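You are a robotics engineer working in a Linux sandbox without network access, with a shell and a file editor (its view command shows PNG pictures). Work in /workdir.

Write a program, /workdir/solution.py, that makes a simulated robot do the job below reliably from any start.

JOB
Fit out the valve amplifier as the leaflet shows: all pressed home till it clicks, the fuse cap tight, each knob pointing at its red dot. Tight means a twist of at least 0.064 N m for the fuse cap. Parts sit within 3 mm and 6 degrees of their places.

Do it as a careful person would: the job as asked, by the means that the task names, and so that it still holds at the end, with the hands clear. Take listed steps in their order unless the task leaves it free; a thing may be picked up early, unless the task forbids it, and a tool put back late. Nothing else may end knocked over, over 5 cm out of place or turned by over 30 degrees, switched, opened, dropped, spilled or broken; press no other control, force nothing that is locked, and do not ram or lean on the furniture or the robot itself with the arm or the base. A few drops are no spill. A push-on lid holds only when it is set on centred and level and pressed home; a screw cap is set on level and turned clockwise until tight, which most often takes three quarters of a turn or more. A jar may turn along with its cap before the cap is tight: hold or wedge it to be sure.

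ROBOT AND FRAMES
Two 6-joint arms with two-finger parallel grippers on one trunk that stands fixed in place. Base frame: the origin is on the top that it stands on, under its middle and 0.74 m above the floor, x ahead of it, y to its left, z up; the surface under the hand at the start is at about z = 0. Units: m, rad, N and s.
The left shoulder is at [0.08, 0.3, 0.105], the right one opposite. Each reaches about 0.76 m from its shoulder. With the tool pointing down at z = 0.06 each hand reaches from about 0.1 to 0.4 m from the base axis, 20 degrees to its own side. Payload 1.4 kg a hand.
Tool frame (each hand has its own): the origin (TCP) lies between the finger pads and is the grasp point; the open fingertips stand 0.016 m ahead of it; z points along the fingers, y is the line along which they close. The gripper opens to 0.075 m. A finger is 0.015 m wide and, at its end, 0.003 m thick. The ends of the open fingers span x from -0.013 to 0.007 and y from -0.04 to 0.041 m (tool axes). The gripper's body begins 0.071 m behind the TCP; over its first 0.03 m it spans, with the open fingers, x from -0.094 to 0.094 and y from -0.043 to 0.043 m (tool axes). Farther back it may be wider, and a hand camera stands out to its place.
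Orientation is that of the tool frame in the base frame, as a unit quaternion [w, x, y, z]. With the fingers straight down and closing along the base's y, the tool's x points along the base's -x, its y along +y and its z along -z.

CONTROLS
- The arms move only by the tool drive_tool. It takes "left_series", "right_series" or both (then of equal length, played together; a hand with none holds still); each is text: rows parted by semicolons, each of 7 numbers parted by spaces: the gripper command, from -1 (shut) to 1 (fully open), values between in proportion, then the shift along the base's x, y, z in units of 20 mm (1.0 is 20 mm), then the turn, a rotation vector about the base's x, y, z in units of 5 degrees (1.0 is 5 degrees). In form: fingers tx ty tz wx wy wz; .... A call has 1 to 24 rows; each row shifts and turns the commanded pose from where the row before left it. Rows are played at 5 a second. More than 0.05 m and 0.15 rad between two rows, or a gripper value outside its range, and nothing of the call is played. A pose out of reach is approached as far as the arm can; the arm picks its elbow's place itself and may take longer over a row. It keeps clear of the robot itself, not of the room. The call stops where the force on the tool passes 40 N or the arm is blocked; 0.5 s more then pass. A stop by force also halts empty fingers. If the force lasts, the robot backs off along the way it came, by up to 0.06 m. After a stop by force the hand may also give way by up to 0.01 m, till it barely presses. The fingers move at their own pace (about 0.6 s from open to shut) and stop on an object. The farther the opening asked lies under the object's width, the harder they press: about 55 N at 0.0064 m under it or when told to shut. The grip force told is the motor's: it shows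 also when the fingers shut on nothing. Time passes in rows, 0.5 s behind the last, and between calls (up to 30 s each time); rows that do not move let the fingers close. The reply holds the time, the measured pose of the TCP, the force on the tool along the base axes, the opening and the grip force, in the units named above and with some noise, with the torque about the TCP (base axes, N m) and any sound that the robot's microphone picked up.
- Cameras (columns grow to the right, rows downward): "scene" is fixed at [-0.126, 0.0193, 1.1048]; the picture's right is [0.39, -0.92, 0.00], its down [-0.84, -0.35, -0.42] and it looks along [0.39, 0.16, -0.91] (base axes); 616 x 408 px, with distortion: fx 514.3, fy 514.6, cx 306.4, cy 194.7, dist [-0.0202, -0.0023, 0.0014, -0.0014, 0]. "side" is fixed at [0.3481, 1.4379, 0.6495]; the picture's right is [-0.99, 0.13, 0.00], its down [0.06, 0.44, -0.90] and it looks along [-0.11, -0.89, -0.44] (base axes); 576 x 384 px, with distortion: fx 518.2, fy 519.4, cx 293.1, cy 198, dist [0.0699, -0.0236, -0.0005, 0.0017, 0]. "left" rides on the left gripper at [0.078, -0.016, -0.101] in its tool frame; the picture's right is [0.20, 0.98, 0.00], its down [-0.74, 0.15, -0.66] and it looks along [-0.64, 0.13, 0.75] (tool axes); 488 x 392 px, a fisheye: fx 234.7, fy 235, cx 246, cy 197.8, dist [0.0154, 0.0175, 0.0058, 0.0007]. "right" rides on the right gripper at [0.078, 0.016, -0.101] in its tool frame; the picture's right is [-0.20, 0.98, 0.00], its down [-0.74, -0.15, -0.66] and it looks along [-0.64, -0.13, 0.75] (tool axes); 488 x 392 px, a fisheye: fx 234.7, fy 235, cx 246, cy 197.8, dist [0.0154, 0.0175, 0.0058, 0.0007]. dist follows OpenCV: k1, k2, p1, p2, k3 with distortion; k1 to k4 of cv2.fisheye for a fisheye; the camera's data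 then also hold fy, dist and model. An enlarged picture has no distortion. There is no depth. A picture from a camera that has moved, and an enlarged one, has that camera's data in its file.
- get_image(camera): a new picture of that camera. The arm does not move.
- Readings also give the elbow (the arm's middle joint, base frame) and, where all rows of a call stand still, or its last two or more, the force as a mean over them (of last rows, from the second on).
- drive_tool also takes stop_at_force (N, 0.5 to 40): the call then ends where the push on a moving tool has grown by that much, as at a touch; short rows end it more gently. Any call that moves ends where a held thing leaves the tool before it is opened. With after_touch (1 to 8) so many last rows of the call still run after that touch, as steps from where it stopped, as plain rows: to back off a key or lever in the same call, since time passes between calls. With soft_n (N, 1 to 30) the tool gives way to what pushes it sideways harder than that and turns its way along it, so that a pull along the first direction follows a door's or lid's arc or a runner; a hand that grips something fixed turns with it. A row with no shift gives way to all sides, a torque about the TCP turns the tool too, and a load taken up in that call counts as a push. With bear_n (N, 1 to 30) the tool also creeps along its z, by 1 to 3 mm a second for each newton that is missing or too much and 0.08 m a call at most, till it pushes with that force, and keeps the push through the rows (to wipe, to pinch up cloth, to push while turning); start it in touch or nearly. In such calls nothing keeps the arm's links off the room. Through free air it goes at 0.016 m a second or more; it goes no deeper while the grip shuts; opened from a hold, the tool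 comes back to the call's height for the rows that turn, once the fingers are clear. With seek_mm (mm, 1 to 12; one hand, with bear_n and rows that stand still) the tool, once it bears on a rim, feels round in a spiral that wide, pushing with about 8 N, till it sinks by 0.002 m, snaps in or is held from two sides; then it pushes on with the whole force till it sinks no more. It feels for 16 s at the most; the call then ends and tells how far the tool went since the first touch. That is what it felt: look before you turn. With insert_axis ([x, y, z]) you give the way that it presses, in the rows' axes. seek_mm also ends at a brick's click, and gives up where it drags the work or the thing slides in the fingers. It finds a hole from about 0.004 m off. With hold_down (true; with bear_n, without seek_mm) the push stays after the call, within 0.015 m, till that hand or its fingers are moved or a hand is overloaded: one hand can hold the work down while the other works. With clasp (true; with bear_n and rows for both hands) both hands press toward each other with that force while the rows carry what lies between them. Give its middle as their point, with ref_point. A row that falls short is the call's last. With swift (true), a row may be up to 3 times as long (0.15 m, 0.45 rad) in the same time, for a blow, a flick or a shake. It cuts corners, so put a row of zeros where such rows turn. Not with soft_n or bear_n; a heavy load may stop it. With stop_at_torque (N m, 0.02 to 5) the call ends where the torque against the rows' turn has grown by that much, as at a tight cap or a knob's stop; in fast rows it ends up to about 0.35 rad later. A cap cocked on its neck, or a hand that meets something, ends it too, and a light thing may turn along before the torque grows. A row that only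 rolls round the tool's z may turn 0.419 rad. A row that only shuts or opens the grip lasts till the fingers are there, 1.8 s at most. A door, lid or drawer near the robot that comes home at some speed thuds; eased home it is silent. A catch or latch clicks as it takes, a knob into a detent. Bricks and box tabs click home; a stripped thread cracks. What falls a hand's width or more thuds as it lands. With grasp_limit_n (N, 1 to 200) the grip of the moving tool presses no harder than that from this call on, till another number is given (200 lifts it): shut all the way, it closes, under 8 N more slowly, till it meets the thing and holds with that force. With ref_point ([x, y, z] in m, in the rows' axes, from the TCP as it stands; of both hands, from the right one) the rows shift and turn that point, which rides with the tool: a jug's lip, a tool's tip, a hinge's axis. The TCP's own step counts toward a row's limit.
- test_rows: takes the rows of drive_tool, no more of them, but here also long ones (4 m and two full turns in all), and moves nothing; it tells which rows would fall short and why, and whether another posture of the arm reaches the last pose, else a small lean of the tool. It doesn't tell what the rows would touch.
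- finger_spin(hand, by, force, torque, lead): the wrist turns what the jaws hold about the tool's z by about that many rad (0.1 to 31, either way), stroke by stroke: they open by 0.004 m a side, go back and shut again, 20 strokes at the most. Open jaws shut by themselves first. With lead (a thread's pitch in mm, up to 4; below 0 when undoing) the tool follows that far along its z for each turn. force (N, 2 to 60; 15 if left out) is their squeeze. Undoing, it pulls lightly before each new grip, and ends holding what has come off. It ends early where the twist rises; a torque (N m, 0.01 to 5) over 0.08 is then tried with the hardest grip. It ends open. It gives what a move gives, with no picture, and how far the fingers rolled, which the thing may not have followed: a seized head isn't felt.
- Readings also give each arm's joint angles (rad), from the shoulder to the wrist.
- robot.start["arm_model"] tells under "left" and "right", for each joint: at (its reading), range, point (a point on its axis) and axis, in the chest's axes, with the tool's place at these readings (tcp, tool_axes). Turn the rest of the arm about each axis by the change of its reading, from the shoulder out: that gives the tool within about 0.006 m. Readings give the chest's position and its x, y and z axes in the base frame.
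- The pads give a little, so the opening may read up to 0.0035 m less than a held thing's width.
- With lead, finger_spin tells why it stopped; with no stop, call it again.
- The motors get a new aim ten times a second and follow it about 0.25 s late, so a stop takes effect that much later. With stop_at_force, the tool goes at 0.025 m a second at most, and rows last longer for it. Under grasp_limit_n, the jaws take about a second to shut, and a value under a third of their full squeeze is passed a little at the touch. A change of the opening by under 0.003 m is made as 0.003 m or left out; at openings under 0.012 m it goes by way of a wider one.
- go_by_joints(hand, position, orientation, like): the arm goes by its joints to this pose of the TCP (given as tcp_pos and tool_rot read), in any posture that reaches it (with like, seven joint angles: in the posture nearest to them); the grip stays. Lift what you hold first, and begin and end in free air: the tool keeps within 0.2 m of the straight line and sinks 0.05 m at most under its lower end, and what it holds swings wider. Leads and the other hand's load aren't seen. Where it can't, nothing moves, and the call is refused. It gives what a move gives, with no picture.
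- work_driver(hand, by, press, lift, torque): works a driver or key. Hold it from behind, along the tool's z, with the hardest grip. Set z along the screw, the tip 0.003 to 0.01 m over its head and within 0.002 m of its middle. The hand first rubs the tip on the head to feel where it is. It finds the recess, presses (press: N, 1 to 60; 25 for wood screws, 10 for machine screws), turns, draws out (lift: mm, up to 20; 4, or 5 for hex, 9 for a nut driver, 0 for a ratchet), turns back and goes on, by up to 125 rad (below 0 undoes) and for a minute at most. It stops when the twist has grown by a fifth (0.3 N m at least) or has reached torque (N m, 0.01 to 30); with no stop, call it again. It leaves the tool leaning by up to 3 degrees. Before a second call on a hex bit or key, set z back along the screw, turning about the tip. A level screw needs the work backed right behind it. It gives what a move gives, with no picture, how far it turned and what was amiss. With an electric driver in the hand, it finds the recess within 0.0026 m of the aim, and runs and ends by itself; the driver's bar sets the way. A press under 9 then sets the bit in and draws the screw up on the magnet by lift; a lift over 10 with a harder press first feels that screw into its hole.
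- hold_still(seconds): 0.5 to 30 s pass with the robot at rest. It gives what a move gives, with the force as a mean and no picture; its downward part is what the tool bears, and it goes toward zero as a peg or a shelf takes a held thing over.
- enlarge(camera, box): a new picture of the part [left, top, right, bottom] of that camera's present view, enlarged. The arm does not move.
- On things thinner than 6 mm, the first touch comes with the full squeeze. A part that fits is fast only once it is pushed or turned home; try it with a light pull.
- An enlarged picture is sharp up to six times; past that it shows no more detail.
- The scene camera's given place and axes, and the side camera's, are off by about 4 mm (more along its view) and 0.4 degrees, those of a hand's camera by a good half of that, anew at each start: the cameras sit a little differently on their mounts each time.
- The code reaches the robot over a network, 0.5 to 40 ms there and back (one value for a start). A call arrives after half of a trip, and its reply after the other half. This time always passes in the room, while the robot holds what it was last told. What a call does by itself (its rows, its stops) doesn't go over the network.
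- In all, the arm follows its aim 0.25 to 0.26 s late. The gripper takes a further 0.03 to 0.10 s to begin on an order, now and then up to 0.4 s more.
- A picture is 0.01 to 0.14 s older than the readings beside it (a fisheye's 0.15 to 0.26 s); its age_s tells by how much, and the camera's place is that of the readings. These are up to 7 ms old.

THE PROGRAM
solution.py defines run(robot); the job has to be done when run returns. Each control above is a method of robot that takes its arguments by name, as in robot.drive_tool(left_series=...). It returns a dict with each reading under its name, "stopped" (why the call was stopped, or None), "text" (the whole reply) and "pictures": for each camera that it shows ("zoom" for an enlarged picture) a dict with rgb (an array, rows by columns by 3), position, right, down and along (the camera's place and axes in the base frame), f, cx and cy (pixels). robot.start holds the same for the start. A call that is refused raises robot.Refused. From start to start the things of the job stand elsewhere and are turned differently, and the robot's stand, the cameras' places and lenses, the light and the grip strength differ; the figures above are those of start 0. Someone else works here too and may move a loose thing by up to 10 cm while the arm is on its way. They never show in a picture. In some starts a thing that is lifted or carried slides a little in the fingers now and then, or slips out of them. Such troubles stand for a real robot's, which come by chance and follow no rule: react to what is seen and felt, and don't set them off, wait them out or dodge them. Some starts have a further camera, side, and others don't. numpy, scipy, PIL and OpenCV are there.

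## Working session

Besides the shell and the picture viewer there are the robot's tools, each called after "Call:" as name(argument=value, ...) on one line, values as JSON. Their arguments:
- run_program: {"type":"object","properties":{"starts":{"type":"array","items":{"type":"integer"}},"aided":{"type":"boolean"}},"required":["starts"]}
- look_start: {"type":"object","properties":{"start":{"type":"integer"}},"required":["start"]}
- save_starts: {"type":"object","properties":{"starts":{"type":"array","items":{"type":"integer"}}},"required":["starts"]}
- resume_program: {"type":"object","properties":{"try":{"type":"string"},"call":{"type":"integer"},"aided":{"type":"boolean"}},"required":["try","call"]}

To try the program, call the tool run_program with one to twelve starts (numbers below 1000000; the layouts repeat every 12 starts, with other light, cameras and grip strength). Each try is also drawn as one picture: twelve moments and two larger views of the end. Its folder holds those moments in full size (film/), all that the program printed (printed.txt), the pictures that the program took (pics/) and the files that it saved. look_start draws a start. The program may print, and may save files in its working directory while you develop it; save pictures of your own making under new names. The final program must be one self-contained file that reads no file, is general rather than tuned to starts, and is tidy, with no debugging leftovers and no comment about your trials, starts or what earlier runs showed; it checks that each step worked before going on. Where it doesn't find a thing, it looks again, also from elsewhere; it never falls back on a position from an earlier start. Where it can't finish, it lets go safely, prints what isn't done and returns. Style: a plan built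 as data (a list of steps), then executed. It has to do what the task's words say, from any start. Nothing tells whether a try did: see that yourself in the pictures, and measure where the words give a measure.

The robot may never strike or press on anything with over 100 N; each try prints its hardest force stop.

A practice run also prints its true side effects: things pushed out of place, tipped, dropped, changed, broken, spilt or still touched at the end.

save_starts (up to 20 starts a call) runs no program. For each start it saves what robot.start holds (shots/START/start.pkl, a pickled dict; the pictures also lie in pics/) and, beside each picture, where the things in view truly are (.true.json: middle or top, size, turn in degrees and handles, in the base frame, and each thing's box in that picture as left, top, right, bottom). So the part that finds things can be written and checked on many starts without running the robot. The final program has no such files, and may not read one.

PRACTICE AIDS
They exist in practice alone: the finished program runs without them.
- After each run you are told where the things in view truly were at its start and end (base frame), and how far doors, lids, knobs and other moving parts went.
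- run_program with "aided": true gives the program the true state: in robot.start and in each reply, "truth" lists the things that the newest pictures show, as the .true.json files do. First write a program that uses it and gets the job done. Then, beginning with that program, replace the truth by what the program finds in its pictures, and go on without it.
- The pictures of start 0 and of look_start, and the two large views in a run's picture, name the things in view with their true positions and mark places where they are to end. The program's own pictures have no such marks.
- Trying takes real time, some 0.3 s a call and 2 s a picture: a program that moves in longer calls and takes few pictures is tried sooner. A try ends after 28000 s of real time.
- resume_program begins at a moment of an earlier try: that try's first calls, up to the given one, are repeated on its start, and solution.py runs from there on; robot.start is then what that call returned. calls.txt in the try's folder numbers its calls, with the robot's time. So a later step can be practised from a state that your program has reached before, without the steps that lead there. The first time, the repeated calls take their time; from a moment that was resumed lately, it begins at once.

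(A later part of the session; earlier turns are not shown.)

```bash
cd /workdir; cat src/d_models.py src/e_kinematics.py src/f_arm.py
```

```text
# ---------------------------------------------------------------- the kit and the hand, in mm

DECK = 56.9
TRAY = 20.0
LEVELS = np.array([0, TRAY, DECK]) * MM
OCTAL_SOCKETS = [(-56, 48), (0, 48), (56, 48)]
NOVAL_SOCKETS = [(-132, -35), (-82, -14)]
SHAFTS = [(-40, -52), (15, -52), (70, -52)]
FUSE_HOLDER = (100, -12)
LAMP = (135, -52)


def chassis_shape():
    s = Shape().prism(rectangle(-169.9, 169.9, -89.8, 89.8), -DECK, -2.4, step=6, foot=False)
    for x, y in OCTAL_SOCKETS:
        s.lathe(x, y, [(15.44, 0), (15.44, 11.05), (10.7, 11.05), (10.7, 0), (0, 0)], smooth=(3,))
    for x, y in NOVAL_SOCKETS:
        s.lathe(x, y, [(16.03, 0), (16.03, 1.7), (11.28, 1.7), (11.28, 11.34), (6.96, 11.34), (6.96, 2.4), (0, 2.4)],
                smooth=(0,))
    for x, y in SHAFTS:
        s.prism(polygon(x, y, 7.14, 6, np.pi / 6), 0, 2.64, step=2.4, foot=False)
        s.lathe(x, y, [(2.8, 2.64), (2.8, 13.7), (0, 13.7)]).ring(x, y + 19.5, 3.02, 0)
    s.lathe(*FUSE_HOLDER, [(10.42, 0), (10.42, 2.67), (6.14, 2.67), (6.14, 20.4), (3.57, 20.4), (3.57, 5)], smooth=(5,))
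    s.prism(polygon(*LAMP, 10.15, 6, np.pi / 6), 0, 2.65, step=2.5, foot=False)
    s.lathe(*LAMP, [(4.7, 2.65), (4.7, 11), (0, 11)])
    for x, y in itertools.product((-160, 160), (5, -80)):
        s.ring(x, y, 2.57, 0.65)
    for x in (-128, 128):
        s.prism(rectangle(x - 34.9, x + 34.9, 35.3, 68.6), 0, 57).box(x - 28, x + 28, 22, 84, 0, 53)
    return s


def tray_shape(half_width, holes):
    s = Shape().prism(rectangle(-half_width, half_width, -90, 90), -TRAY, 0, step=3)
    for x, y, r in holes:
        s.ring(x, y, r, 0)
    return s


def easel_shape():
    """The leaflet's sheet, with its dark view from above, leaning on its stand."""
    def on_sheet(outline):
        return [(x, -96 + 0.523 * up, 14 + 0.852 * up) for x, up in outline]

    sheet, face = on_sheet(rectangle(-210, 210, 0, 297)), np.array([0, -0.852, 0.523])
    s = Shape().hull(sheet + [(x, y, 0) for x in (-210, 210) for y in (-96, 97)])
    for outline, step in ((sheet, 14), (on_sheet(rectangle(36, 164, 11, 77.5)), 4)):
        for a, b in zip(outline, np.roll(outline, 1, 0)):
            s.line(a, b, face, face, step=step)
    return s


def turned_shape(profile, smooth=(), bore=None):
    """A turned body on a flat foot, which may have a bore."""
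    s = Shape().lathe(0, 0, [(0, 0), *profile], [k + 1 for k in smooth])
    return s.ring(0, 0, bore, 0, (0, -1), (0, -1)) if bore else s


def valve_shape(base, glass, plate, mica, levels, getter):
    low, high = levels
    s = turned_shape(base).lathe(0, 0, glass, smooth=range(9), solid=False)
    s.lathe(0, 0, [(plate, low), (plate, high - 0.3)], smooth=(1,)).ring(0, 0, mica, low)
    return s.lathe(0, 0, [(mica, high - 0.3), (mica, high), (0, high)], smooth=(0,)).lathe(0, 0, getter)


def knob_shape():
    s = turned_shape([(13.54, 0), (13.54, 3.2), (11.3, 3.2), (11.1, 15.8), (9.86, 17.7), (0, 17.7)], (3,), 3.2)
    for side in (-1, 1):
        s.line((1.1 * side, 0, 17.7), (1.1 * side, 9.8, 17.7), (side, 0, 0), (side, 0, 0), step=0.7)
    return s.prism(rectangle(-1.1, 1.1, 0, 11.3), 4, 18.05, step=0.7, foot=False, solid=False)


def fuse_shape():
    s = turned_shape([(3.14, 0), (3.14, 6), (2.96, 6)])
    return s.lathe(0, 0, [(2.96, 6), (2.96, 26)], smooth=(0, 1)).lathe(0, 0, [(3.14, 26), (3.14, 32), (0, 32)])


# A kind of part, upright about its foot: its bulk, the TCP's height on it and its width there,
# and the heights at which it can be gripped from the side.
Kind = namedtuple("Kind", "name shape radius low high hold width waists")


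def kind(name, shape, sizes, waists):
    return Kind(name, shape, *(np.array(sizes) * MM), np.array(waists) * MM)


OUTPUT = kind("output valve", valve_shape(
    [(15.7, 0), (15.7, 17.9), (0, 17.9)], [(14.94, 17.9), (14.94, 64.3), (10.7, 72.7), (0, 75.5)],
    7.28, 9.78, (26.85, 56.7), [(13.38, 63.05), (11, 72.15), (0, 72.15)]),
    (15.7, -10, 75.5, 42, 30), (10, 28, 42, 56))
RECTIFIER = kind("rectifier valve", valve_shape(
    [(15.8, 0), (15.8, 17.8), (0, 17.8)], [(14.64, 17.8), (18.65, 47.7), (13.2, 61.2), (13.2, 71.8), (9.3, 79.5), (0, 82)],
    7.3, 9.79, (26.96, 56.6), [(11.63, 71.16), (8.5, 78.05), (0, 78.05)]),
    (18.7, -10, 82, 76.5, 27), (10, 30, 48, 68))
PREAMP = kind("preamp valve", valve_shape(
    [(10.1, 0), (10.1, 2.65), (0, 2.65)], [(10.34, 2), (10.34, 39.5), (6, 45.5), (1.3, 50.3)],
    5.05, 6.76, (10.97, 31.3), [(9.3, 38.07), (5.37, 44), (0, 44)]),
    (10.4, -7, 50.3, 27, 20.7), (9, 21, 33))
SHIELD = kind("valve shield", turned_shape([(13.77, 0), (13.77, 62), (12.53, 64.2), (5.76, 64.2)], (1,), 12.4),
              (13.8, 0, 64.2, 38, 27.5), (10, 32, 52))
FUSE = kind("fuse", fuse_shape(), (3.2, 0, 32, 36, 6.3), (4, 16, 28))
CAP = kind("fuse cap", turned_shape([(10.1, 0), (10.1, 22.85), (8.82, 25.08), (0, 25.08)], (1,), 6.5),
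           (10.2, 0, 25.1, 25, 20), (9, 16))
LENS = kind("pilot lens", turned_shape([(8.68, 0), (8.68, 10.2), (6.45, 15.5), (0, 17)], (1,), 5.4),
            (8.7, 0, 17, 18.5, 17.4), (6, 9))
KNOB = kind("knob", knob_shape(), (11.6, 0, 17.9, 21.5, 22.4), (8, 11))

# A thing that rests on the table: rest leads from its place there to its shape, and a search
# takes it for found at a likeness of clear.
Body = namedtuple("Body", "name shape rest clear")
TABLE = Body("table", Shape().box(-2000, 2000, -2000, 2000, -100, 0).post(0, 0, 45, 0, 900)
             .post(60, 300, 55, 0, 150).post(60, -300, 55, 0, 150), frame(), None)
CHASSIS = Body("chassis", chassis_shape(), shift(0, 0, DECK * MM), 0.22)
BLOCK = Body("valve block", tray_shape(65, [(-35, -60, 11.14), (-35, 60, 11.14), (35, 0, 11.14)]),
             shift(0, 0, TRAY * MM), 0.18)
BOARD = Body("parts board", tray_shape(85, [(0, 0, 4.25)]), shift(0, 0, TRAY * MM), 0.26)
LEAFLET = Body("leaflet", easel_shape(), frame(), 0.4)
STANDS = (CHASSIS, BOARD, BLOCK)
STOCK = ([(OUTPUT, BLOCK, -35, y, 0) for y in (-60, 60)] + [(RECTIFIER, BLOCK, 35, 0, 0)]
         + [(PREAMP, BLOCK, 35, y, 0) for y in (-65, 65)] + [(SHIELD, BOARD, x, 62, 0) for x in (-58, 58)]
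         + [(FUSE, BOARD, 0, 0, -12), (CAP, BOARD, 58, 0, 0), (LENS, BOARD, -58, 0, 0)]
         + [(KNOB, BOARD, x, -62, 0) for x in (-58, 0, 58)])

FINGER = np.array([(16, -6, 5, 3.0), (12, -7.7, 5.8, 3.6), (-15.7, -29, 5.9, 8.4), (-33, -43, 7, 17),
                   (-50, -92, 8, 24), (-70, -92, 8, 24)])


def bulk(part_kind):
    return Shape().post(0, 0, part_kind.radius / MM, part_kind.low / MM, part_kind.high / MM)


def length(part_kind):
    return part_kind.high - part_kind.low


def middle(part_kind):
    return shift(0, 0, (part_kind.low + part_kind.high) / 2)


def tipped(part_kind, tilt):
    """The pose of a part whose top is tipped toward x, as it touches the ground with its middle over the origin."""
    height = length(part_kind) / 2 * abs(np.cos(tilt)) + part_kind.radius * np.sin(tilt)
    return frame(turn(1, tilt), (0, 0, height)) @ inv(middle(part_kind))


def hand_shape(width):
    """The fingers' outline as the hand's camera sees it, and their solids."""
    s = Shape().box(-94, 8, -43, 43, -101, -62)
    for side in (-1, 1):
        def at(x, thick, z):
            return x, side * (width / MM / 2 + thick), z
        front, inner = (1, 0, 0), (0, -side, 0)
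        s.line(at(-7.73, 0, 12), at(-39.51, 0, -30), inner, inner, step=2)
        s.line(at(-6, 0, 13.67), at(0, 0, 14.69), inner, inner, step=0.6)
        s.line(at(5.76, 3.77, 10), at(5.86, 8.4, -15.74), front, front, step=1)
        s.line(at(4.55, 0.4, 16.62), at(4.55, 2.4, 16.62), front, front, step=0.25)
    return s


def hand_solid(width):
    s = Shape().box(-94, 8, -43, 43, -101, -62)
    for side, pair in itertools.product((-1, 1), zip(FINGER, FINGER[1:])):
        s.hull([(x, side * (width / MM / 2 + t), z) for z, back, front, thick in pair
                for x in (back, front) for t in (0, thick)])
    return s


def hand_balls(width):
    """Balls (x, y, z, r; m) that line the hand."""
    balls = [(x, y, z, 6) for x in np.linspace(-88, 2, 7) for y in np.linspace(-37, 37, 6) for z in (-68, -95)]
    balls += [(85, y, -110, 19) for y in (-17, 17)] + [(35, 0, -115, 14), (-44, 0, -125, 32), (-44, 0, -170, 36)]
    for z in (16, 11, 5, -2, -9, -16, -24, -33, -42, -50, -60):
        back, front, thick = (np.interp(-z, -FINGER[:, 0], FINGER[:, k]) for k in (1, 2, 3))
        balls += [(x, side * (width / MM / 2 + t), z, 0) for side in (-1, 1) for t in (0, thick)
                  for x in np.linspace(back, front, 3 + int((front - back) / 14))]
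    return np.array(balls) * MM


def skin(part_kind, pose):
    """Points all round a part."""
    r, levels = part_kind.radius, np.linspace(part_kind.low, part_kind.high, 7)
    return apply(pose, [(r * np.cos(a), r * np.sin(a), z) for a in np.arange(8) * np.pi / 4 for z in levels])


def camera_mount(side):
    k = 1 if side == "left" else -1
    axes = np.c_[(0.2031 * k, 0.9792, 0), (-0.7381, 0.153 * k, -0.657), (-0.6433, 0.1335 * k, 0.7539)]
    return frame(Rotation.from_matrix(axes).as_matrix(), (0.078, -0.0165 * k, -0.1007))


# ---------------------------------------------------------------- the arm's geometry and its reading errors

LINKS = [((0, 0, 0), 2), ((0.02, 0, 0), 1), ((0, 0, 0.264), 1), ((-0.06, 0, 0.245), 1), ((0, 0, 0.074), 0), ((0, 0, 0), 2)]
TCP = np.array([0.044, 0, 0.1664])
LOWEST = np.array([-2.58, -1.536, 0.42, -1.536, -1.536, -2.059])
HIGHEST = np.array([2.58, 2.059, 3.054, 1.536, 1.536, 2.059])
STIFFNESS = np.array([80.0, 80.0, 80.0, 10.0, 10.0, 10.0])


def chain(base, q):
    """The frames of the six joints and of the tool, for one posture or a stack of them."""
    frames = [frame(p=base)]
    for k, (step, axis) in enumerate(LINKS):
        frames.append(frames[-1] @ frame(turn(axis, q[..., k]), step))
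    return frames[1:] + [frames[-1] @ frame(p=TCP)]


def solve(base, T):
    """The joint angles for a tool pose or a stack of them. Out of reach, the elbow is bent the wrong way."""
    R = T[..., :3, :3]
    x, y, z = np.moveaxis(T[..., :3, 3] - R @ TCP - base, -1, 0)
    pan = np.arctan2(y, x)
    L = turn(2, -pan) @ R
    pitch = np.arctan2(L[..., 0, 2], L[..., 2, 2]) % (2 * np.pi)
    r, z = np.hypot(x, y) - 0.02 - 0.074 * np.sin(pitch), z - 0.074 * np.cos(pitch)
    upper, fore = 0.264, np.hypot(0.06, 0.245)
    cosine = (r * r + z * z - upper ** 2 - fore ** 2) / (2 * upper * fore)
    bend = np.arccos(cosine.clip(-1, 1)) - 10 * np.maximum(cosine - 1, 0)
    shoulder = np.arctan2(r, z) - np.arctan2(fore * np.sin(bend), upper + fore * np.cos(bend))
    elbow = bend + np.arctan2(0.06, 0.245)
    return np.stack([pan, shoulder, elbow, pitch - shoulder - elbow, -np.arcsin(L[..., 1, 2].clip(-1, 1)),
                     np.arctan2(L[..., 1, 0], L[..., 1, 1])], -1)


def slack(q):
    """How far (rad) a posture is from the nearest joint limit."""
    return np.minimum(q - LOWEST, HIGHEST - q).min(-1)


def self_gap(base, q):
    """About how far the hand is from where the controller keeps it off the arm's foot and upper arm and the mast."""
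    frames = chain((0, 0, base[2]), q)
    corners = [(-55, 36, -41, 0), (-55, -36, -41, 0), (-10, 36, -41, 0), (-10, -36, -41, 0), (89, 0, -103, -11),
               (0, 24, 16, -14), (0, -24, 16, -14)]
    corners = np.array(corners) * MM
    points = corners[:, :3] @ frames[-1][..., :3, :3].swapaxes(-1, -2) + frames[-1][..., None, :3, 3]
    shoulder, upper = frames[1][..., None, :3, 3], frames[1][..., None, :3, 2]
    gaps = [norm(points - points.clip((0, 0, 0), (0, 0, 0.088))) - 0.093,
            norm(points - points.clip((-0.035, -0.103, 0), (0.029, 0.103, 0.043))) - 0.03,
            norm(np.cross(points - shoulder, upper)) - 0.051,
            norm(points[..., :2] + base[:2]) - 0.057]
    return (np.min(gaps, 0) - corners[:, 3]).min(-1)


def pointing(yaw, lean):
    """The tool's axes with the fingers down and the camera looking along yaw, the fingers leaning that way."""
    return turn(2, yaw) @ turn(1, np.pi - lean)


def levers(q, point):
    """Each joint's torque under a unit force that pulls a point of the tool downward."""
    frames = chain((0, 0, 0), q)
    point = frames[-1][..., :3, :] @ (*point, 1)
    return -np.stack([np.cross(F[..., :3, axis], point - F[..., :3, 3])[..., 2]
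                      for F, (_, axis) in zip(frames, LINKS)], -1)


def pushing(q, force):
    """What to ask of the soft joints for the tool to push down with a force while they stay at q."""
    return q + force * levers(q, (0, 0, 0)) / STIFFNESS


def sag(q, flex):
    """How far each joint gives under the arm's weight, which acts about at the hand."""
    return flex * levers(q, (-0.03, 0, -0.1))


def true_tool(base, q, error):
    """The tool's true pose. The error holds the joints' offsets and flex, the stand's shift and a local rest."""
    offsets, flex, stand, rest = error.reshape(4, 6)
    return frame(p=base) @ nudge(stand) @ chain((0, 0, 0), q + offsets + sag(q, flex))[-1] @ nudge(rest)


def read_posture(base, T, error):
    """The joint readings at which the tool truly has the pose T."""
    offsets, flex, stand, rest = error.reshape(4, 6)
    q = solve((0, 0, 0), inv(frame(p=base) @ nudge(stand)) @ T @ inv(nudge(rest))) - offsets
    return q - sag(q - sag(q, flex), flex)


class Belief:
    """A Kalman filter over named groups of numbers: each arm's errors and each thing's place."""

    def __init__(self):
        self.mean, self.spread, self.index = np.zeros(0), np.zeros((0, 0)), {}

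    def __getitem__(self, name):
        return self.mean[self.index[name]]

    def set(self, name, mean, sizes):
        if name not in self.index:
            self.index[name] = len(self.mean) + np.arange(len(mean))
            self.mean, self.spread = np.pad(self.mean, (0, len(mean))), np.pad(self.spread, (0, len(mean)))
        self.fade(self.index[name], 0.0, sizes)
        self.mean[self.index[name]] = mean

    def fade(self, index, keep, sizes):
        self.mean[index] *= keep
        self.spread[index] *= keep
        self.spread[:, index] *= keep
        self.loosen(index, np.sqrt(1 - keep ** 2) * np.asarray(sizes))

    def loosen(self, index, sizes):
        self.spread[index, index] += np.square(sizes)

    def expect(self, model, names):
        """The pose that a model of these groups predicts, its slope by all numbers, and its spread."""
        values = [self[name] for name in names]
        pose, slope = model(*values), np.zeros((6, len(self.mean)))
        for k, name in enumerate(names):
            for step, column in zip(1e-6 * np.eye(len(values[k])), self.index[name]):
                slope[:, column] = twist(inv(pose) @ model(*values[:k], values[k] + step, *values[k + 1:])) / 1e-6
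        return pose, slope, slope @ self.spread @ slope.T + 1e-10 * np.eye(6)

    def correct(self, model, names, pose, spread):
        """Takes in a pose and its spread, both found with the expected ones as their prior."""
        _, slope, before = self.expect(model, names)
        gain = self.spread @ slope.T @ np.linalg.inv(before)
        for _ in range(3):
            self.mean += gain @ twist(inv(model(*[self[name] for name in names])) @ pose)
        self.spread -= gain @ (before - spread) @ gain.T


# ---------------------------------------------------------------- driving an arm

OPEN = 0.075
RAISED = (0, 1.45, 1.45)
REST_SIZES = np.r_[[1.2 * MM] * 3, [0.5 * DEG] * 3]
ERROR_MEAN = np.r_[np.zeros(6), 0, 0.017, 0.023, 0.008, 0, 0, 0.005, 0, 0.001, 0, -0.9 * DEG, 0, np.zeros(6)]
ERROR_SIZES = np.r_[np.array([0.4, 0.7, 1.3, 1.6, 2.0, 2.0]) * DEG, 0, 0.008, 0.01, 0.01, 0.01, 0,
                    [20 * MM] * 3, [0.5 * DEG] * 3, REST_SIZES]


def step_between(A, B):
    return np.r_[B[:3, 3] - A[:3, 3], rotvec(B[:3, :3] @ A[:3, :3].T)]


class Arm:
    """One arm. Postures are in joint readings; tool poses are true ones, as far as the belief knows them."""

    def __init__(self, robot, side, belief):
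        self.robot, self.side, self.belief = robot, side, belief
        self.sign = 1 if side == "left" else -1
        self.base = np.array([0.06, 0.3 * self.sign, 0.105])
        self.parked = np.array([2.2 * self.sign, -0.05, 1.25, 1.45, 0, 0])
        self.camera, self.mount = Camera(robot, side), camera_mount(side)
        self.mount_spread = spread_of((2.3, 2.3, 4.5), (0.25, 0.25, 0.25))
        self.opening, self.q, self.aimed, self.clicked, self.shunned = OPEN, None, None, False, []
        belief.set(side, ERROR_MEAN, ERROR_SIZES)
        self.read(robot.start)
        self.trust_start()

    def trust_start(self):
        """At the start the TCP's place is read well, though its axes are not."""
        def place(error):
            return frame(p=true_tool(self.base, self.q, error)[:3, 3])
        expected, _, before = self.belief.expect(place, [self.side])
        gain = before @ np.linalg.inv(before + (3 * MM) ** 2 * np.eye(6))
        step = gain @ twist(inv(expected) @ frame(p=self.reading[:3, 3]))
        self.belief.correct(place, [self.side], expected @ nudge(step), before - gain @ before)

    def read(self, reply):
        w, x, y, z = reply[self.side + "_tool_rot"]
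        self.reading = frame(Rotation.from_quat([x, y, z, w]).as_matrix(), reply[self.side + "_tcp_pos"])
        self.width, self.time = reply[self.side + "_gripper_width"], reply["time"]
        self.torque = reply[self.side + "_ft_torque"][2]
        for sound in re.findall(r"snap|pop", " ".join(re.findall(r"heard:.*", reply.get("text", "")))):
            self.clicked = sound == "snap"
        before, self.q = self.q, solve(self.base, self.reading)
        if before is not None:
            keep = np.exp(-0.03 - norm(self.q - before) / 0.8)
            self.belief.fade(self.belief.index[self.side][-6:], keep, REST_SIZES)
        return reply

    @property
    def tool(self):
        return self.tool_at(self.q)

    @property
    def eye(self):
        return self.tool @ self.mount

    def tool_at(self, q):
        return true_tool(self.base, q, self.belief[self.side])

    def posture_for(self, tool):
        return read_posture(self.base, tool, self.belief[self.side])

    def series(self, steps):
        """The rows for steps of (shift, rotation vector) in the base's axes."""
        grip = np.clip(2 * self.opening / OPEN - 1, -1, 1)
        rows = [" ".join(f"{v:.4f}" for v in (grip, *step[:3] / 0.02, *step[3:] / (5 * DEG))) for step in steps]
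        return {self.side + "_series": ";".join(rows)}

    def drive(self, steps, **options):
        for k in range(0, len(steps), 24):
            reply = self.read(self.robot.drive_tool(**self.series(steps[k:k + 24]), **options))
            if reply["stopped"]:
                self.aimed = None
                raise Failure(f"the {self.side} arm was stopped: {reply['stopped']}")

    def allows(self, q):
        """Whether the controller lets the hand go to a posture, and a little nearer to the robot's body."""
        if self_gap(self.base, q) > 0.045:
            return True
        high = np.r_[q[0], RAISED, 0, 0]
        poses = list(chain(self.base, np.r_[np.linspace(self.q, high, 10), np.linspace(high, q, 10)[1:]])[-1])
        nearest = min(self.base[:2], np.zeros(2), key=lambda foot: norm(foot - poses[-1][:2, 3]))
        poses.append(shift(*0.007 * unit(nearest - poses[-1][:2, 3]), 0) @ poses[-1])
        reply = self.robot.test_rows(**self.series([step_between(A, B) for A, B in zip(poses, poses[1:])]))
        return f"{len(poses) - 1} (" not in reply["text"]

    def wait(self, rows=1, **options):
        self.drive(np.zeros((rows, 6)), **options)

    def set_opening(self, opening, **options):
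        self.opening = opening
        self.wait(2, **options)

    def follow(self, readings):
        self.aimed = None
        self.drive([step_between(A, B) for A, B in zip([self.reading, *readings], readings)])

    def glide(self, *postures):
        """Goes through the postures, straight in the joints."""
        readings = []
        for a, b in zip([self.q, *postures], postures):
            for count in itertools.count(1):
                poses = chain(self.base, np.linspace(a, b, count + 1))[-1]
                turned = norm(rotvec(poses[1:, :3, :3] @ poses[:-1, :3, :3].transpose(0, 2, 1)))
                if turned.max() < 0.12 and norm(np.diff(poses[:, :3, 3], axis=0)).max() < 0.03:
                    break
            readings += list(poses[1:])
        self.follow(readings)

    def slide(self, tool, pace=0.012):
        """Goes straight to a tool pose."""
        q = self.posture_for(tool)
        if slack(q) < -0.05:
            raise Failure("a pose is out of reach")
        goal = chain(self.base, q)[-1]
        way, turned = goal[:3, 3] - self.reading[:3, 3], rotvec(goal[:3, :3] @ self.reading[:3, :3].T)
        count = int(max(norm(way) / pace, norm(turned) / 0.08)) + 1
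        self.follow([frame(rotmat(turned * k) @ self.reading[:3, :3], self.reading[:3, 3] + way * k)
                     for k in np.arange(1, count + 1) / count])

    def rise(self, height, pace=0.012):
        """Goes straight up by height, or as far as the arm reaches."""
        for share in (1.0, 0.8, 0.6, 0.4, 0.2):
            if slack(self.posture_for(above(self.tool, share * height))) > -0.02:
                return self.slide(above(self.tool, share * height), pace)

    def reach(self, tool, near=0.6 * MM, tries=4):
        """Goes to a tool pose and makes up for the joints' friction. Gives how far off it ends."""
        for count in range(1, 2 * tries + 1):
            self.slide(tool)
            miss, twisted = norm(twist(inv(self.tool) @ tool).reshape(2, 3))
            if miss < near and twisted < near / 0.05 or count >= tries and not 2 * MM < miss < 7 * MM:
                break
        return miss

    def lean(self, tools, force, trim=np.zeros(3)):
        """Goes through tool poses while pushing straight down: each soft joint is set off as far as it will give."""
        q = self.posture_for(np.array(tools))
        if slack(q).min() < -0.1:
            raise Failure("a pose is out of reach")
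        goals = chain(self.base, pushing(q, force))[-1]
        first = step_between(self.reading if self.aimed is None else self.aimed, goals[0]) + np.r_[trim, 0, 0, 0]
        count = int(max(norm(first[:3]) / 0.005, norm(first[3:]) / 0.08)) + 1
        steps = [first / count] * count + [step_between(A, B) for A, B in zip(goals, goals[1:])]
        self.drive(steps + [np.zeros(6)] * 2)
        self.aimed = goals[-1]

    def relax(self):
        """Takes all load off what the hand holds or touches."""
        for _ in range(2):
            self.lean([self.tool], 0)

    def mean_torque(self, count):
        """The torque on the tool about the vertical, as a mean of several readings."""
        readings = []
        for _ in range(count):
            self.wait()
            readings.append(self.torque)
        return np.mean(readings)

    def find_mount(self):
        """Refines where the camera sits on the hand from how it sees the empty fingers."""
        shape, prior = hand_shape(self.width), inv(self.mount)
        wide = self.camera.wide()
        close = self.camera.close_up(wide, apply(prior, shape.creases[:, 0]))
        carry = carry_spread(self.mount)
        fit = fit_shape([close, wide], shape, prior, carry @ self.mount_spread @ carry.T)
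        if fit.share > 0.4:
            self.mount, carry = inv(fit.pose), carry_spread(fit.pose)
            self.mount_spread = carry @ fit.spread @ carry.T + spread_of((0.2, 0.2, 0.2), (0, 0, 0))
```

```bash
cd /workdir; cat src/g_bench.py; 
```

```text
# ---------------------------------------------------------------- what stands on the table

class Part:
    """A part of the kit. Its pose is given on its parent: a body, an arm's tool, or (when lost) the base."""

    def __init__(self, part_kind, parent, pose):
        self.kind, self.parent, self.pose = part_kind, parent, pose
        self.steps_done, self.times_taken, self.times_found, self.span = [], 0, 0, part_kind.width


class Bench:
    """What is known of the things on the table."""

    def __init__(self, belief):
        self.belief, self.bodies = belief, []
        self.parts = [Part(part_kind, body, shift(*np.array(place) * MM)) for part_kind, body, *place in STOCK]
        self.add(TABLE, np.zeros(3), np.zeros(3))

    def add(self, body, place, sizes):
        self.bodies = [other for other in self.bodies if other is not body] + [body]
        self.belief.set(body.name, place, sizes)

    def move(self, part, parent, pose):
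        if part.parent in self.bodies and part.parent not in STANDS:
            self.bodies.remove(part.parent)
        part.parent, part.pose = parent, pose

    def single_out(self, part, pose, sizes):
        """Makes a part a body of its own, whose place is learnt by itself."""
        x, y, z = (pose @ middle(part.kind))[:3, 3]
        self.move(part, Body(f"{part.kind.name} {self.parts.index(part)}", Shape(), shift(-x, -y, -z) @ pose, None), frame())
        self.add(part.parent, (x, y, 0, z, 0, 0), sizes)

    def pose(self, body):
        if isinstance(body, Arm):
            return body.tool
        return frame() if body is None else posed(self.belief[body.name]) @ body.rest

    def pose_of(self, thing):
        return self.pose(thing.parent) @ thing.pose

    def parts_on(self, parent, but=()):
        return [part for part in self.parts if part.parent is parent and part not in but]

    def dressed(self, body, but=()):
        """A body with its loose parts; the fitted ones and those left out only hide what is behind them."""
        shape = Shape().add(body.shape, frame())
        for part in self.parts_on(body):
            shape.add(bulk(part.kind) if part.steps_done or part in but else part.kind.shape, part.pose)
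        return shape

    def landmarks(self, body):
        points = self.dressed(body).creases[:, 0]
        return apply(self.pose(body), points[::max(len(points) // 150, 1)])

    def solids(self, but=()):
        """The bodies with the bulk of their parts, as (shape, pose)."""
        found = []
        for body in self.bodies:
            shape = Shape().add(body.shape, frame())
            for part in self.parts_on(body, but):
                shape.add(bulk(part.kind), part.pose)
            if body not in but and (len(shape.tubes) or shape.hulls):
                found.append((shape, self.pose(body)))
        return found

    def gap(self, points, but=()):
        """How far each point is from the nearest solid."""
        gaps = np.full(points.size // 3, np.inf)
        for shape, pose in self.solids(but):
            gaps = np.minimum(gaps, shape.gaps(apply(inv(pose), points.reshape(-1, 3))).min(0))
        return gaps.reshape(points.shape[:-1])

    def room(self, part_kind, pose, but=()):
        """How far a part's axis would be from everything else."""
        return self.gap(apply(pose, np.outer(np.linspace(0.2, 0.8, 4) * part_kind.high, UP)), but).min()

    def footings(self, start, way, radius):
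        """Where a ball could lie near the end of a downward line: the nearest such point on each level."""
        steps = np.concatenate([far * turn(2, YAWS[::2])[:, 0] for far in (0, 0.01, 0.02, 0.03)])
        lines = start + steps[:, None] + np.outer((np.arange(0.131, -0.004, -0.002) - start[2]) / way[2], way)
        ends = lines[np.arange(len(steps)), np.argmax(self.gap(lines, self.parts) < 0, 1)]
        found = []
        for end in ends[(self.gap(ends + radius * UP) > 0.5 * radius) & (ends[:, 2] < 0.12)]:
            if all(abs(end[2] - other[2]) > 0.015 for other in found):
                found.append(end)
        return [end + radius * UP for end in found]

    def hidden(self, spot, eyes):
        return np.any([shape.hides(apply(inv(pose), eyes), apply(inv(pose), spot)) for shape, pose in self.solids()], 0)

    def obstacles(self, arm, but=()):
        return self.solids(but) + [(Shape().post(60, -300 * arm.sign, 65, 0, 450), frame())]

    def covers(self, eye, arm=None, but=()):
        """What may hide things from a camera, as (shape, pose in the camera's frame, margin)."""
        found = [(shape, inv(eye) @ pose, 1.5 * MM) for shape, pose in self.solids([TABLE, *but])]
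        if arm:
            found.append((hand_solid(arm.width), inv(arm.mount), MM))
            found += [(bulk(part.kind), inv(arm.mount) @ part.pose, MM) for part in self.parts_on(arm, but)]
        return found

    def sight(self, arm, body, pictures, but=(), start=None, enough=None):
        """Finds a body with its parts in a hand's pictures, and learns from it where body and hand are."""
        def model(error, place):
            return inv(true_tool(arm.base, arm.q, error) @ arm.mount) @ posed(place) @ body.rest

        names = [arm.side, body.name]
        prior, _, spread = self.belief.expect(model, names)
        fit = fit_shape(pictures, self.dressed(body, but), prior, spread, self.covers(arm.eye, arm, [body]), start)
        share, count = (0.33, 100) if body in STANDS else (0.24, 20)
        seen = fit.share * np.sqrt(min(fit.count / count, 1)) > (enough or share)
        if seen:
            self.belief.correct(model, names, fit.pose, fit.spread)
        return seen

    def gauge(self, arm, part, pictures):
        """Whether a part may be at the place where it is thought to be, and by what motion it is off."""
        prior, covers = inv(arm.eye) @ self.pose_of(part), self.covers(arm.eye, arm, [part])
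        fit = fit_shape(pictures[::-1], part.kind.shape, prior, spread_of((1.2, 1.2, 1.2), (1.5, 1.5, 4)), covers)
        hidden = visible_edges(pictures[-1], part.kind.shape, fit.pose, covers).share < 0.4
        return hidden or fit.share > 0.24, twist(inv(prior) @ fit.pose)

    def lose(self, part):
        self.move(part, None, self.pose_of(part))
        part.steps_done.clear()

    def take_bearings(self, arm, picture):
        """Learns where the hand is from whichever large body it sees best."""
        views = [(outlook(arm, arm.tool[None], self.landmarks(body))[0] - norm(self.pose(body)[:3, 3] - arm.tool[:3, 3]),
                  body) for body in STANDS if body in self.bodies]
        for view, body in sorted(views, key=lambda pair: -pair[0]):
            if view > 0.15 and self.sight(arm, body, [picture]):
                break


# ---------------------------------------------------------------- choosing poses and ways

def clearances(arm, postures, balls, solids):
    """For each posture and each solid, the least distance from the hand and forearm to it."""
    if len(postures) > 100:
        return np.concatenate([clearances(arm, some, balls, solids) for some in np.array_split(postures, 2)])
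    frames = chain(arm.base, postures)
    tools = arm.tool_at(postures)
    points = np.einsum("nij,pj->npi", tools[:, :3, :3], balls[:, :3]) + tools[:, None, :3, 3]
    elbow, wrist, knuckle = (F[:, :3, 3] for F in frames[2:5])
    links = np.stack([knuckle, wrist, (2 * wrist + elbow) / 3, (wrist + 2 * elbow) / 3], 1)
    points, radii = np.concatenate([points, links], 1), np.r_[balls[:, 3], [0.055] * 4]
    return np.concatenate([(shape.gaps(apply(inv(pose), points.reshape(-1, 3))).reshape(-1, *points.shape[:2])
                            - radii).min(2) for shape, pose in solids]).T


def crowding(gaps, wanted):
    return (np.maximum(1 - gaps / wanted, 0) ** 2).sum(-1)


HIGH_POSTURES = [(-0.2, 1.35, 1.45), (-0.7, 1.7, 1.45), (-0.5, 1.0, 1.45)]


def route(arm, goal, balls, solids):
    """Postures that lead to goal, by as short a way as keeps well off everything; None if there is none."""
    def raised(q, high, share):
        return np.r_[q[0], q[1:4] + share * (np.array(high) - q[1:4]), q[4:]]

    ways = [[goal]]
    for high, share in itertools.product(HIGH_POSTURES, (0.35, 0.7, 1.0)):
        ways.append([raised(arm.q, high, share), raised(goal, high, share), goal])
    best, least = None, np.inf
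    for way in ways:
        legs = list(zip([arm.q, *way], way))
        far = sum(abs(b - a).max() for a, b in legs)
        if far < least:
            path = np.concatenate([np.linspace(a, b, int(abs(b - a).max() / 0.05) + 2) for a, b in legs])
            gaps = clearances(arm, path, balls, solids)
            cost = far + 3 * crowding(gaps, 0.03).sum()
            if cost < least and (gaps > np.minimum(3 * MM, gaps[[0, -1]].min(0) - MM)).all():
                best, least = way, cost
    return best


def outlook(arm, tools, points):
    """How well the camera sees these points beside the fingers, from 0 to about 1, for each tool pose."""
    local = np.einsum("nji,npj->npi", tools[:, :3, :3], points - tools[:, None, :3, 3])
    rays = unit(local - arm.mount[:3, 3])
    across, down, ahead = np.moveaxis(rays @ arm.mount[:3, :3], -1, 0)
    tips = arm.mount[:3, 3] + rays * (0.11 / np.maximum(rays[..., 2:], 0.05))
    free = (tips[..., 0] > 0.008) | ((abs(tips[..., 1]) > 0.04) & (tips[..., 0] > -0.05))
    return np.sqrt((free & (abs(across) < 0.75) & (abs(down) < 0.66) & (ahead > 0)).mean(1))


def rate(arm, tools, lifts, opening, solids, landmarks=None, force=0.0):
    """A cost for working at each tool pose and these heights above it; infinite where it can't be done."""
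    postures = np.stack([arm.posture_for(above(tools, lift)) for lift in lifts], 1)
    cost, good = np.full(len(tools), np.inf), np.flatnonzero(slack(postures).min(1) > 0.03)
    if len(good):
        postures = postures[good]
        asked = np.concatenate([postures, pushing(postures[:, :1], force)], 1)
        room, inner = slack(asked).min(1), self_gap(arm.base, asked).min(1)
        gaps = clearances(arm, postures.reshape(-1, 6), hand_balls(opening), solids)
        gaps = gaps.reshape(len(good), len(lifts), -1).min(1)
        cost[good] = (4 * crowding(gaps, 0.016) + 3 * crowding(room[:, None], 0.2) + 10 * crowding(inner[:, None], 0.03)
                      + 0.1 * postures[:, 0, 5] ** 2 + 0.3 * np.maximum(postures[:, 0, 1] - 0.5, 0)
                      + sum(4 * np.exp(-(norm(postures[:, 0] - q) / 0.4) ** 2) for q in arm.shunned)
                      + np.where((gaps.min(1) < MM) | (room < 0) | (inner < 0), np.inf, 0))
        if landmarks is not None:
            cost[good] += 1.5 * (1 - outlook(arm, tools[good], landmarks))
    return cost
```

```bash
cd /workdir; cat src/h1_find.py
```

```text
# ---------------------------------------------------------------- finding things

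View = namedtuple("View", "camera picture eye arm")
Find = namedtuple("Find", "likeness view close pose rest")
Look = namedtuple("Look", "picture eye covers")
Guess = namedtuple("Guess", "score pose spread", defaults=(None, None))
LOOSE = spread_of((5, 5, 7), (2, 2, 3))
ASTRAY = spread_of((12, 12, 12), (10, 10, 10))
BENCH_AREA = np.array([(0.05, -0.75), (0.5, 0.75)])
NEAR_EDGE = -0.1


def around(point, reach):
    return np.array([point[:2] - reach, point[:2] + reach])


def overlap(a, b):
    return np.array([np.maximum(a[0], b[0]), np.minimum(a[1], b[1])])


def distinct(guesses, part_kind, most):
    """The best few guesses at a part's pose that differ from each other."""
    kept, seen = [], []
    for guess in sorted(guesses, key=lambda guess: -guess.score):
        ends = apply(guess.pose @ middle(part_kind), np.outer((-0.03, 0.03), UP))
        if len(kept) < most and all(norm(ends - other).max() > 0.009 for other in seen):
            kept.append(guess)
            seen.append(ends)
    return kept


def cross_check(looks, part_kind, guess):
    """Follows a guess from the first look through the others and back."""
    ray = unit(apply(inv(guess.pose), looks[0].eye[:3, 3]))
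    pose, spread, scores = guess.pose, guess.spread + np.pad(np.outer(ray, ray), (0, 3)) * 0.015 ** 2, []
    for picture, eye, covers in looks[1:] + looks[:1]:
        spread = spread + spread_of((1.5, 1.5, 1.5), (1.5, 1.5, 1.5))
        fit = fit_shape([picture], part_kind.shape, inv(eye) @ pose, spread, covers)
        pose, spread = eye @ fit.pose, fit.spread
        scores.append(likeness(picture, part_kind.shape, fit.pose, covers))
    return Guess(np.mean(scores), pose)


def at_rest(part, pose):
    """A found pose, set square onto what bears it where it nearly is so, and the doubt about its place."""
    axis, centre = pose[:3, 2], (pose @ middle(part.kind))[:3, 3]
    if part.kind is FUSE:
        axis = axis * np.sign(axis @ (part.pose[:3, 2] + 3 * UP))
    tilt, sizes = np.arccos(axis[2].clip(-1, 1)), np.array([3 * MM, 3 * MM, 4 * DEG, 2 * MM, 2 * DEG, 2 * DEG])
    square = np.round(tilt / (90 * DEG)) * 90 * DEG
    if abs(tilt - square) < 7 * DEG and (part.kind.low == 0 or square == 0):
        tilt, sizes[4:] = square, 0.5 * DEG
        for level in LEVELS + (tipped(part.kind, tilt) @ middle(part.kind))[2, 3]:
            if abs(level - centre[2]) < 0.005:
                centre[2], sizes[3] = level, 0.7 * MM
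    return frame(turn(2, np.arctan2(axis[1], axis[0])) @ turn(1, tilt), centre) @ inv(middle(part.kind)), sizes


class Scout:
    """The robot as it moves its arms about and looks for things."""

    def __init__(self, robot):
        self.robot, self.belief = robot, Belief()
        self.arms = [Arm(robot, side, self.belief) for side in ("left", "right")]
        self.bench, self.doubts, self.memory = Bench(self.belief), [BOARD, BLOCK], None

    def clock(self):
        return max(arm.time for arm in self.arms)

    def outline(self, arm):
        """Balls that line a hand and what it holds."""
        held = [np.pad(skin(part.kind, part.pose), ((0, 0), (0, 1))) for part in self.bench.parts_on(arm)]
        return np.concatenate([hand_balls(max(arm.opening, arm.width)), *held])

    def way_to(self, arm, goal):
        return route(arm, goal, self.outline(arm), self.bench.obstacles(arm))

    def travel(self, arm, goal):
        for _ in range(3):
            way = self.way_to(arm, goal)
            if way is None:
                raise Failure(f"the {arm.side} arm has no free way")
            arm.glide(*way)
            if abs(arm.q - goal).max() < 0.12:
                return
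        raise Failure(f"the {arm.side} arm does not get there")

    def park(self, but=None):
        for arm in self.arms:
            if arm is not but and abs(arm.q - arm.parked).max() > 0.15:
                self.travel(arm, arm.parked)

    def overview(self):
        self.park()
        return Camera(self.robot, "scene").wide()

    def vantage(self, spot, eyes=()):
        """Takes a hand to where it looks down on a spot from well above and not from these eyes. Gives that arm."""
        options, R = [], pointing(YAWS[:, None], np.arange(-45, 31, 15) * DEG).reshape(-1, 3, 3)
        ring = spot + 0.08 * turn(2, YAWS)[:, 0]
        for arm, far, across, down in itertools.product(self.arms, (0.27, 0.34), (-0.4, 0, 0.4), (-0.5, -0.25)):
            sight = unit(arm.mount[:3, :3] @ (across, down, 1))
            tools, rays = frame(R, spot - R @ (arm.mount[:3, 3] + sight * far)), R @ sight
            cost = rate(arm, tools, [0], OPEN, self.bench.obstacles(arm), ring) + 3 * norm(spot - arm.base)
            cost += sum(8 * np.exp(-(norm(rays - unit(spot - eye[:3, 3])) / 0.45) ** 2) for eye in eyes)
            cost += 6 * self.bench.hidden(spot + 0.005 * UP, spot - rays * far)
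            cost += np.where((tools[:, 2, 3] > spot[2] + 0.1) & (tools[:, 2, 3] > 0.14) & (rays[:, 2] < -0.7),
                             abs(across) - 5 * far - 2 * down + 3 * rays[:, 2], np.inf)
            options.append((cost.min(), arm, arm.posture_for(tools[np.argmin(cost)])))
        for cost, arm, posture in sorted(options, key=lambda option: option[0]):
            if np.isfinite(cost) and self.way_to(arm, posture) and arm.allows(posture):
                self.park(but=arm)
                if not self.bench.parts_on(arm):
                    arm.opening = OPEN
                self.travel(arm, posture)
                arm.wait()
                return arm

    def fixed_views(self, area):
        self.park()
        for name in ("scene", "side"):
            if name in self.robot.start["pictures"]:
                camera = Camera(self.robot, name)
                picture = camera.wide()
                yield View(camera, picture, picture.pose, None), area

    def hand_views(self, area):
        """Views from above that cover an area, from its middle outward."""
        middle, counts = area.mean(0), np.maximum(np.round((area[1] - area[0]) / 0.32 - 0.5), 0)
        spots = middle + 0.16 * np.array(list(itertools.product(*[np.arange(-n, n + 1) for n in counts])))
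        spots = np.unique(spots.clip((0.05, -0.7), (0.34, 0.7)), axis=0)
        for spot in spots[np.argsort(norm(spots - middle))]:
            arm = self.vantage(np.r_[spot, 0])
            if arm:
                picture = arm.camera.wide()
                self.bench.take_bearings(arm, picture)
                yield View(arm.camera, picture, arm.eye, arm), overlap(area, around(spot, 0.3))

    def search(self, view, shape, options, but):
        """The best likeness of a shape in a view. The options are (rest, area, yaws, whether a pose is possible)."""
        back, covers = inv(view.eye), self.bench.covers(view.eye, view.arm, but)
        large = np.ptp(shape.creases[:, 0], axis=0).max() > 0.15
        hints = [(score, flat(*place), rest, possible) for rest, area, yaws, possible in options for score, *place
                 in scan(view.picture, view.eye, shape, rest, area, yaws, 2.5 if large else 1.6)]
        tried = []
        for _, place, rest, possible in sorted(hints, key=lambda hint: -hint[0]):
            pose = place @ rest
            if len(tried) < 30 and possible(pose) and all(
                    norm(pose[:3, 3] - other[:3, 3]) > 0.008 or norm(pose[:3, :3] - other[:3, :3]).max() > 0.25
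                    for other in (done @ its_rest for _, done, its_rest in tried)):
                fit = settle([view.picture], shape, back @ pose, back @ pose, LOOSE, covers, (2.5, 1.6, 1.0, 0.8))
                tried.append((likeness(view.picture, shape, fit.pose, covers), place, rest))
        tried.sort(key=lambda hint: -hint[0])
        best, looked = Find(0.0, view, None, None, None), []
        for clear, place, rest in tried:
            if len(looked) < 3 and clear > 0.7 * tried[0][0] and all(norm(place[:3, 3] - p) > 0.02 for p in looked):
                looked.append(place[:3, 3])
                close = view.camera.close_up(view.picture, apply(back @ place @ rest, 1.2 * shape.creases[:, 0]), 370)
                for quarter in range(4):
                    pose = fit_shape([close], shape, back @ place @ flat(0, 0, quarter * np.pi / 2) @ rest, LOOSE, covers).pose
                    best = max(best, Find(likeness(close, shape, pose, covers), view, close, pose, rest), key=lambda f: f[0])
        return best

    def learn(self, body, find):
        """Takes a found body's place into the belief."""
        view = find.view
        place = place_of(view.eye @ find.pose @ inv(body.rest))
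        if view.arm and body is not LEAFLET:
            self.bench.add(body, place, (0.03, 0.03, 8 * DEG))
            self.bench.sight(view.arm, body, [view.picture, find.close], start=find.pose)
        else:
            far = norm(find.pose[:3, 3])
            doubt = (0.003 + 0.006 * far) * far / view.eye[2, 3]
            self.bench.add(body, place, (doubt, doubt, 1.5 * DEG))

    def locate(self, body, area):
        """Looks for a large body with the fixed cameras, then with the hands'. Tells whether it was found."""
        def possible(pose):
            points = apply(pose, [(x, y, -0.005) for x in (-0.05, 0, 0.05) for y in (-0.06, 0, 0.06)])
            return self.bench.gap(points, but).min() > 0

        but = [body] + [other for other in self.bench.bodies if other.clear is None]
        for view, part_of_area in itertools.chain(self.fixed_views(area), self.hand_views(area)):
            find = self.search(view, self.bench.dressed(body), [(body.rest, part_of_area, YAWS, possible)], but)
            if find.likeness > body.clear:
                self.learn(body, find)
                return True
        return False

    def look_over(self, body):
        """Looks at a stand from above. Finds it anew if it has been moved, and notes which parts are gone from it."""
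        for enough in (0.33, 0.25):
            spot = self.bench.pose(body)[:3, 3]
            arm = self.vantage(spot)
            wide = arm and arm.camera.wide()
            if arm and self.bench.sight(arm, body, [wide], enough=enough):
                break
            if not self.locate(body, around(spot, 0.16)):
                raise Missing(f"the {body.name} is nowhere to be seen")
        else:
            raise Failure(f"the {body.name} can't be seen from above")
        for part in self.bench.parts_on(body):
            if not part.steps_done:
                close = arm.camera.close_up(wide, skin(part.kind, inv(arm.eye) @ self.bench.pose_of(part)))
                if not self.bench.gauge(arm, part, [close])[0]:
                    self.bench.lose(part)

    def rests(self, part_kind, area):
        """Where and how a loose part may stand or lie within an area, as options for a search."""
        def borne(level):
            def possible(pose):
                points = apply(pose, np.outer(np.array([0.15, 0.5, 0.85]) * part_kind.high, UP))
                gaps = self.bench.gap(np.r_[points, [(*points[1, :2], level - 0.002)]])
                return gaps[:3].min() > 0 > gaps[3]
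            return possible

        options = []
        for body in (TABLE, *STANDS):
            level, region = body.rest[2, 3], area
            if body is not TABLE:
                points = apply(self.bench.pose(body), body.shape.creases[:, 0])[:, :2]
                region = overlap(area, (points.min(0), points.max(0)))
            options.append((above(tipped(part_kind, 90 * DEG), level), region, YAWS, borne(level)))
            if part_kind.low == 0 or body is BLOCK:
                options.append((shift(0, 0, level), region, YAWS[:1], borne(level)))
        return options

    def glimpses(self, part, reach):
        """Spots at which wide views from the hands show something like a part, within reach of where it was."""
        for view, area in self.hand_views(around(part.pose[:3, 3], reach)):
            find = self.search(view, part.kind.shape, self.rests(part.kind, area), [])
            if find.likeness > 0.13:
                yield (view.eye @ find.pose @ middle(part.kind))[:3, 3]

    def changes(self, part):
        """The spots that look changed to the scene camera, and the one under the part's last pose: the likeliest first."""
        picture, start, radius = self.overview(), (part.pose @ middle(part.kind))[:3, 3], part.kind.radius
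        change = picture.tones - self.memory.tones
        change = norm(cv2.GaussianBlur(change - np.median(change, (0, 1)), (0, 0), 0.8) * (1, 0.6, 0.6))
        change = np.clip(change - 0.05 - 3 * np.median(change), 0, 0.2)
        for arm in self.arms:
            joints = apply(inv(picture.pose), [F[:3, 3] for F in chain(arm.base, arm.q)])
            for point in np.linspace(joints[:-1], joints[1:], 8).reshape(-1, 3):
                cv2.circle(change, picture.project(point).astype(int), int(0.075 * picture.data["f"] / point[2]), 0, -1)
        size = 0.3 * length(part.kind) * picture.data["f"] / picture.pose[2, 3]
        found = [(2 * (start - spot)[2] - length(part.kind), spot) for spot in self.bench.footings(start, -UP, radius)]
        for _ in range(10):
            _, mass, _, pixel = cv2.minMaxLoc(cv2.GaussianBlur(change, (0, 0), size) * 2 * np.pi * size ** 2)
            cv2.circle(change, pixel, int(2.2 * size + 8), 0, -1)
            spots = self.bench.footings(picture.pose[:3, 3], picture.pose[:3, :3] @ picture.ray(pixel), radius)
            found += [(norm((spot - start)[:2]) + 0.1 * size / mass + 0.02 * rank, spot)
                      for rank, spot in enumerate(spots) if mass > 0.3 and spot[0] > NEAR_EDGE]
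        yield from (spot for _, spot in sorted(found, key=lambda pair: pair[0]))

    def guess_poses(self, look, part_kind, spot):
        """The few poses near a spot, at any tilt, in which a part best fits one close picture."""
        (picture, eye, covers), shape, guesses = look, part_kind.shape, []
        grain = round(max(0.12 * part_kind.radius, 0.8 * MM) * picture.data["f"] / norm(spot - eye[:3, 3]), 1)
        for tilt in np.arange(0, 121 if part_kind.low else 181, 30) * DEG:
            for level in spot[2] + np.array((-0.01, 0.015) if length(part_kind) > 0.04 else (0,)):
                rest = frame(turn(1, tilt), (0, 0, level)) @ inv(middle(part_kind))
                found = scan(picture, eye, shape, rest, around(spot, 0.035), YAWS if np.sin(tilt) > 0.1 else [0], grain)
                guesses += [Guess(score, flat(*place) @ rest) for score, *place in found]
        guesses = [guess for guess in distinct(guesses, part_kind, 150) if self.bench.room(part_kind, guess.pose) > -0.008]
        fits = [settle([picture], shape, pose, pose, ASTRAY, covers, (3.5, 2.5, 1.6, 1.0, 0.8))
                for pose in (inv(eye) @ guess.pose for guess in guesses[:40])]
        return distinct([Guess(likeness(picture, shape, fit.pose, covers), eye @ fit.pose, fit.spread) for fit in fits],
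                        part_kind, 6)

    def examine(self, part_kind, spot):
        """Looks closely at a spot from three sides and gives the best guess at a part there."""
        looks, ring = [], spot + (0.025 + length(part_kind) / 2) * turn(2, YAWS)[:, 0]
        while len(looks) < 3 and (arm := self.vantage(spot, [look.eye for look in looks])):
            wide = arm.camera.wide()
            self.bench.take_bearings(arm, wide)
            close = arm.camera.close_up(wide, apply(inv(arm.eye), ring), 370)
            close.faintest /= 2
            looks.append(Look(close, arm.eye, self.bench.covers(arm.eye, arm)))
        guesses = [Guess(0.0)]
        for k, look in enumerate(looks):
            for guess in self.guess_poses(look, part_kind, spot):
                score, pose, _ = cross_check(looks[k:] + looks[:k], part_kind, guess)
                faults = (self.bench.room(part_kind, pose) < 0, self.bench.gap(skin(part_kind, pose)).min() > 0.008,
                          norm((pose @ middle(part_kind))[:3, 3] - spot) > 0.06)
                guesses.append(Guess(score - 0.1 * np.sum(faults), pose))
        return max(guesses, key=lambda guess: guess.score)

    def hunt(self, part):
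        """Looks for a lost part: where the scene has changed, then all round where it was, then farther off."""
        best, examined, wary = Guess(0.0), [], 0.05 * min(part.times_found, 2)
        for spots, enough in ((self.changes(part), 0.18 + wary), (self.glimpses(part, 0.2), 0.17 + wary),
                              (self.glimpses(part, 0.36), 0.16)):
            for spot in spots:
                if all(norm(spot - other) > 0.015 for other in examined):
                    examined.append(spot)
                    best = max(best, self.examine(part.kind, spot), key=lambda guess: guess.score)
                    if best.score > 0.21 + wary:
                        break
            if best.score > enough:
                part.times_found += 1
                return self.bench.single_out(part, *at_rest(part, best.pose))
        raise Missing(f"the {part.kind.name} is nowhere to be seen")

    def survey(self):
        """Lifts the arms out of the way, gauges the hands' cameras and finds what stands on the table."""
        for arm in self.arms:
            arm.glide(np.r_[arm.q[0], RAISED, 0, 0])
            for opening in (0.045, OPEN):
                arm.set_opening(opening)
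                arm.wait()
                arm.find_mount()
            arm.glide(arm.parked)
        for body in STANDS:
            if not self.locate(body, BENCH_AREA):
                raise Missing(f"the {body.name} is nowhere to be seen")
        self.locate(LEAFLET, np.array([(0.4, -0.75), (0.7, 0.75)]))
```

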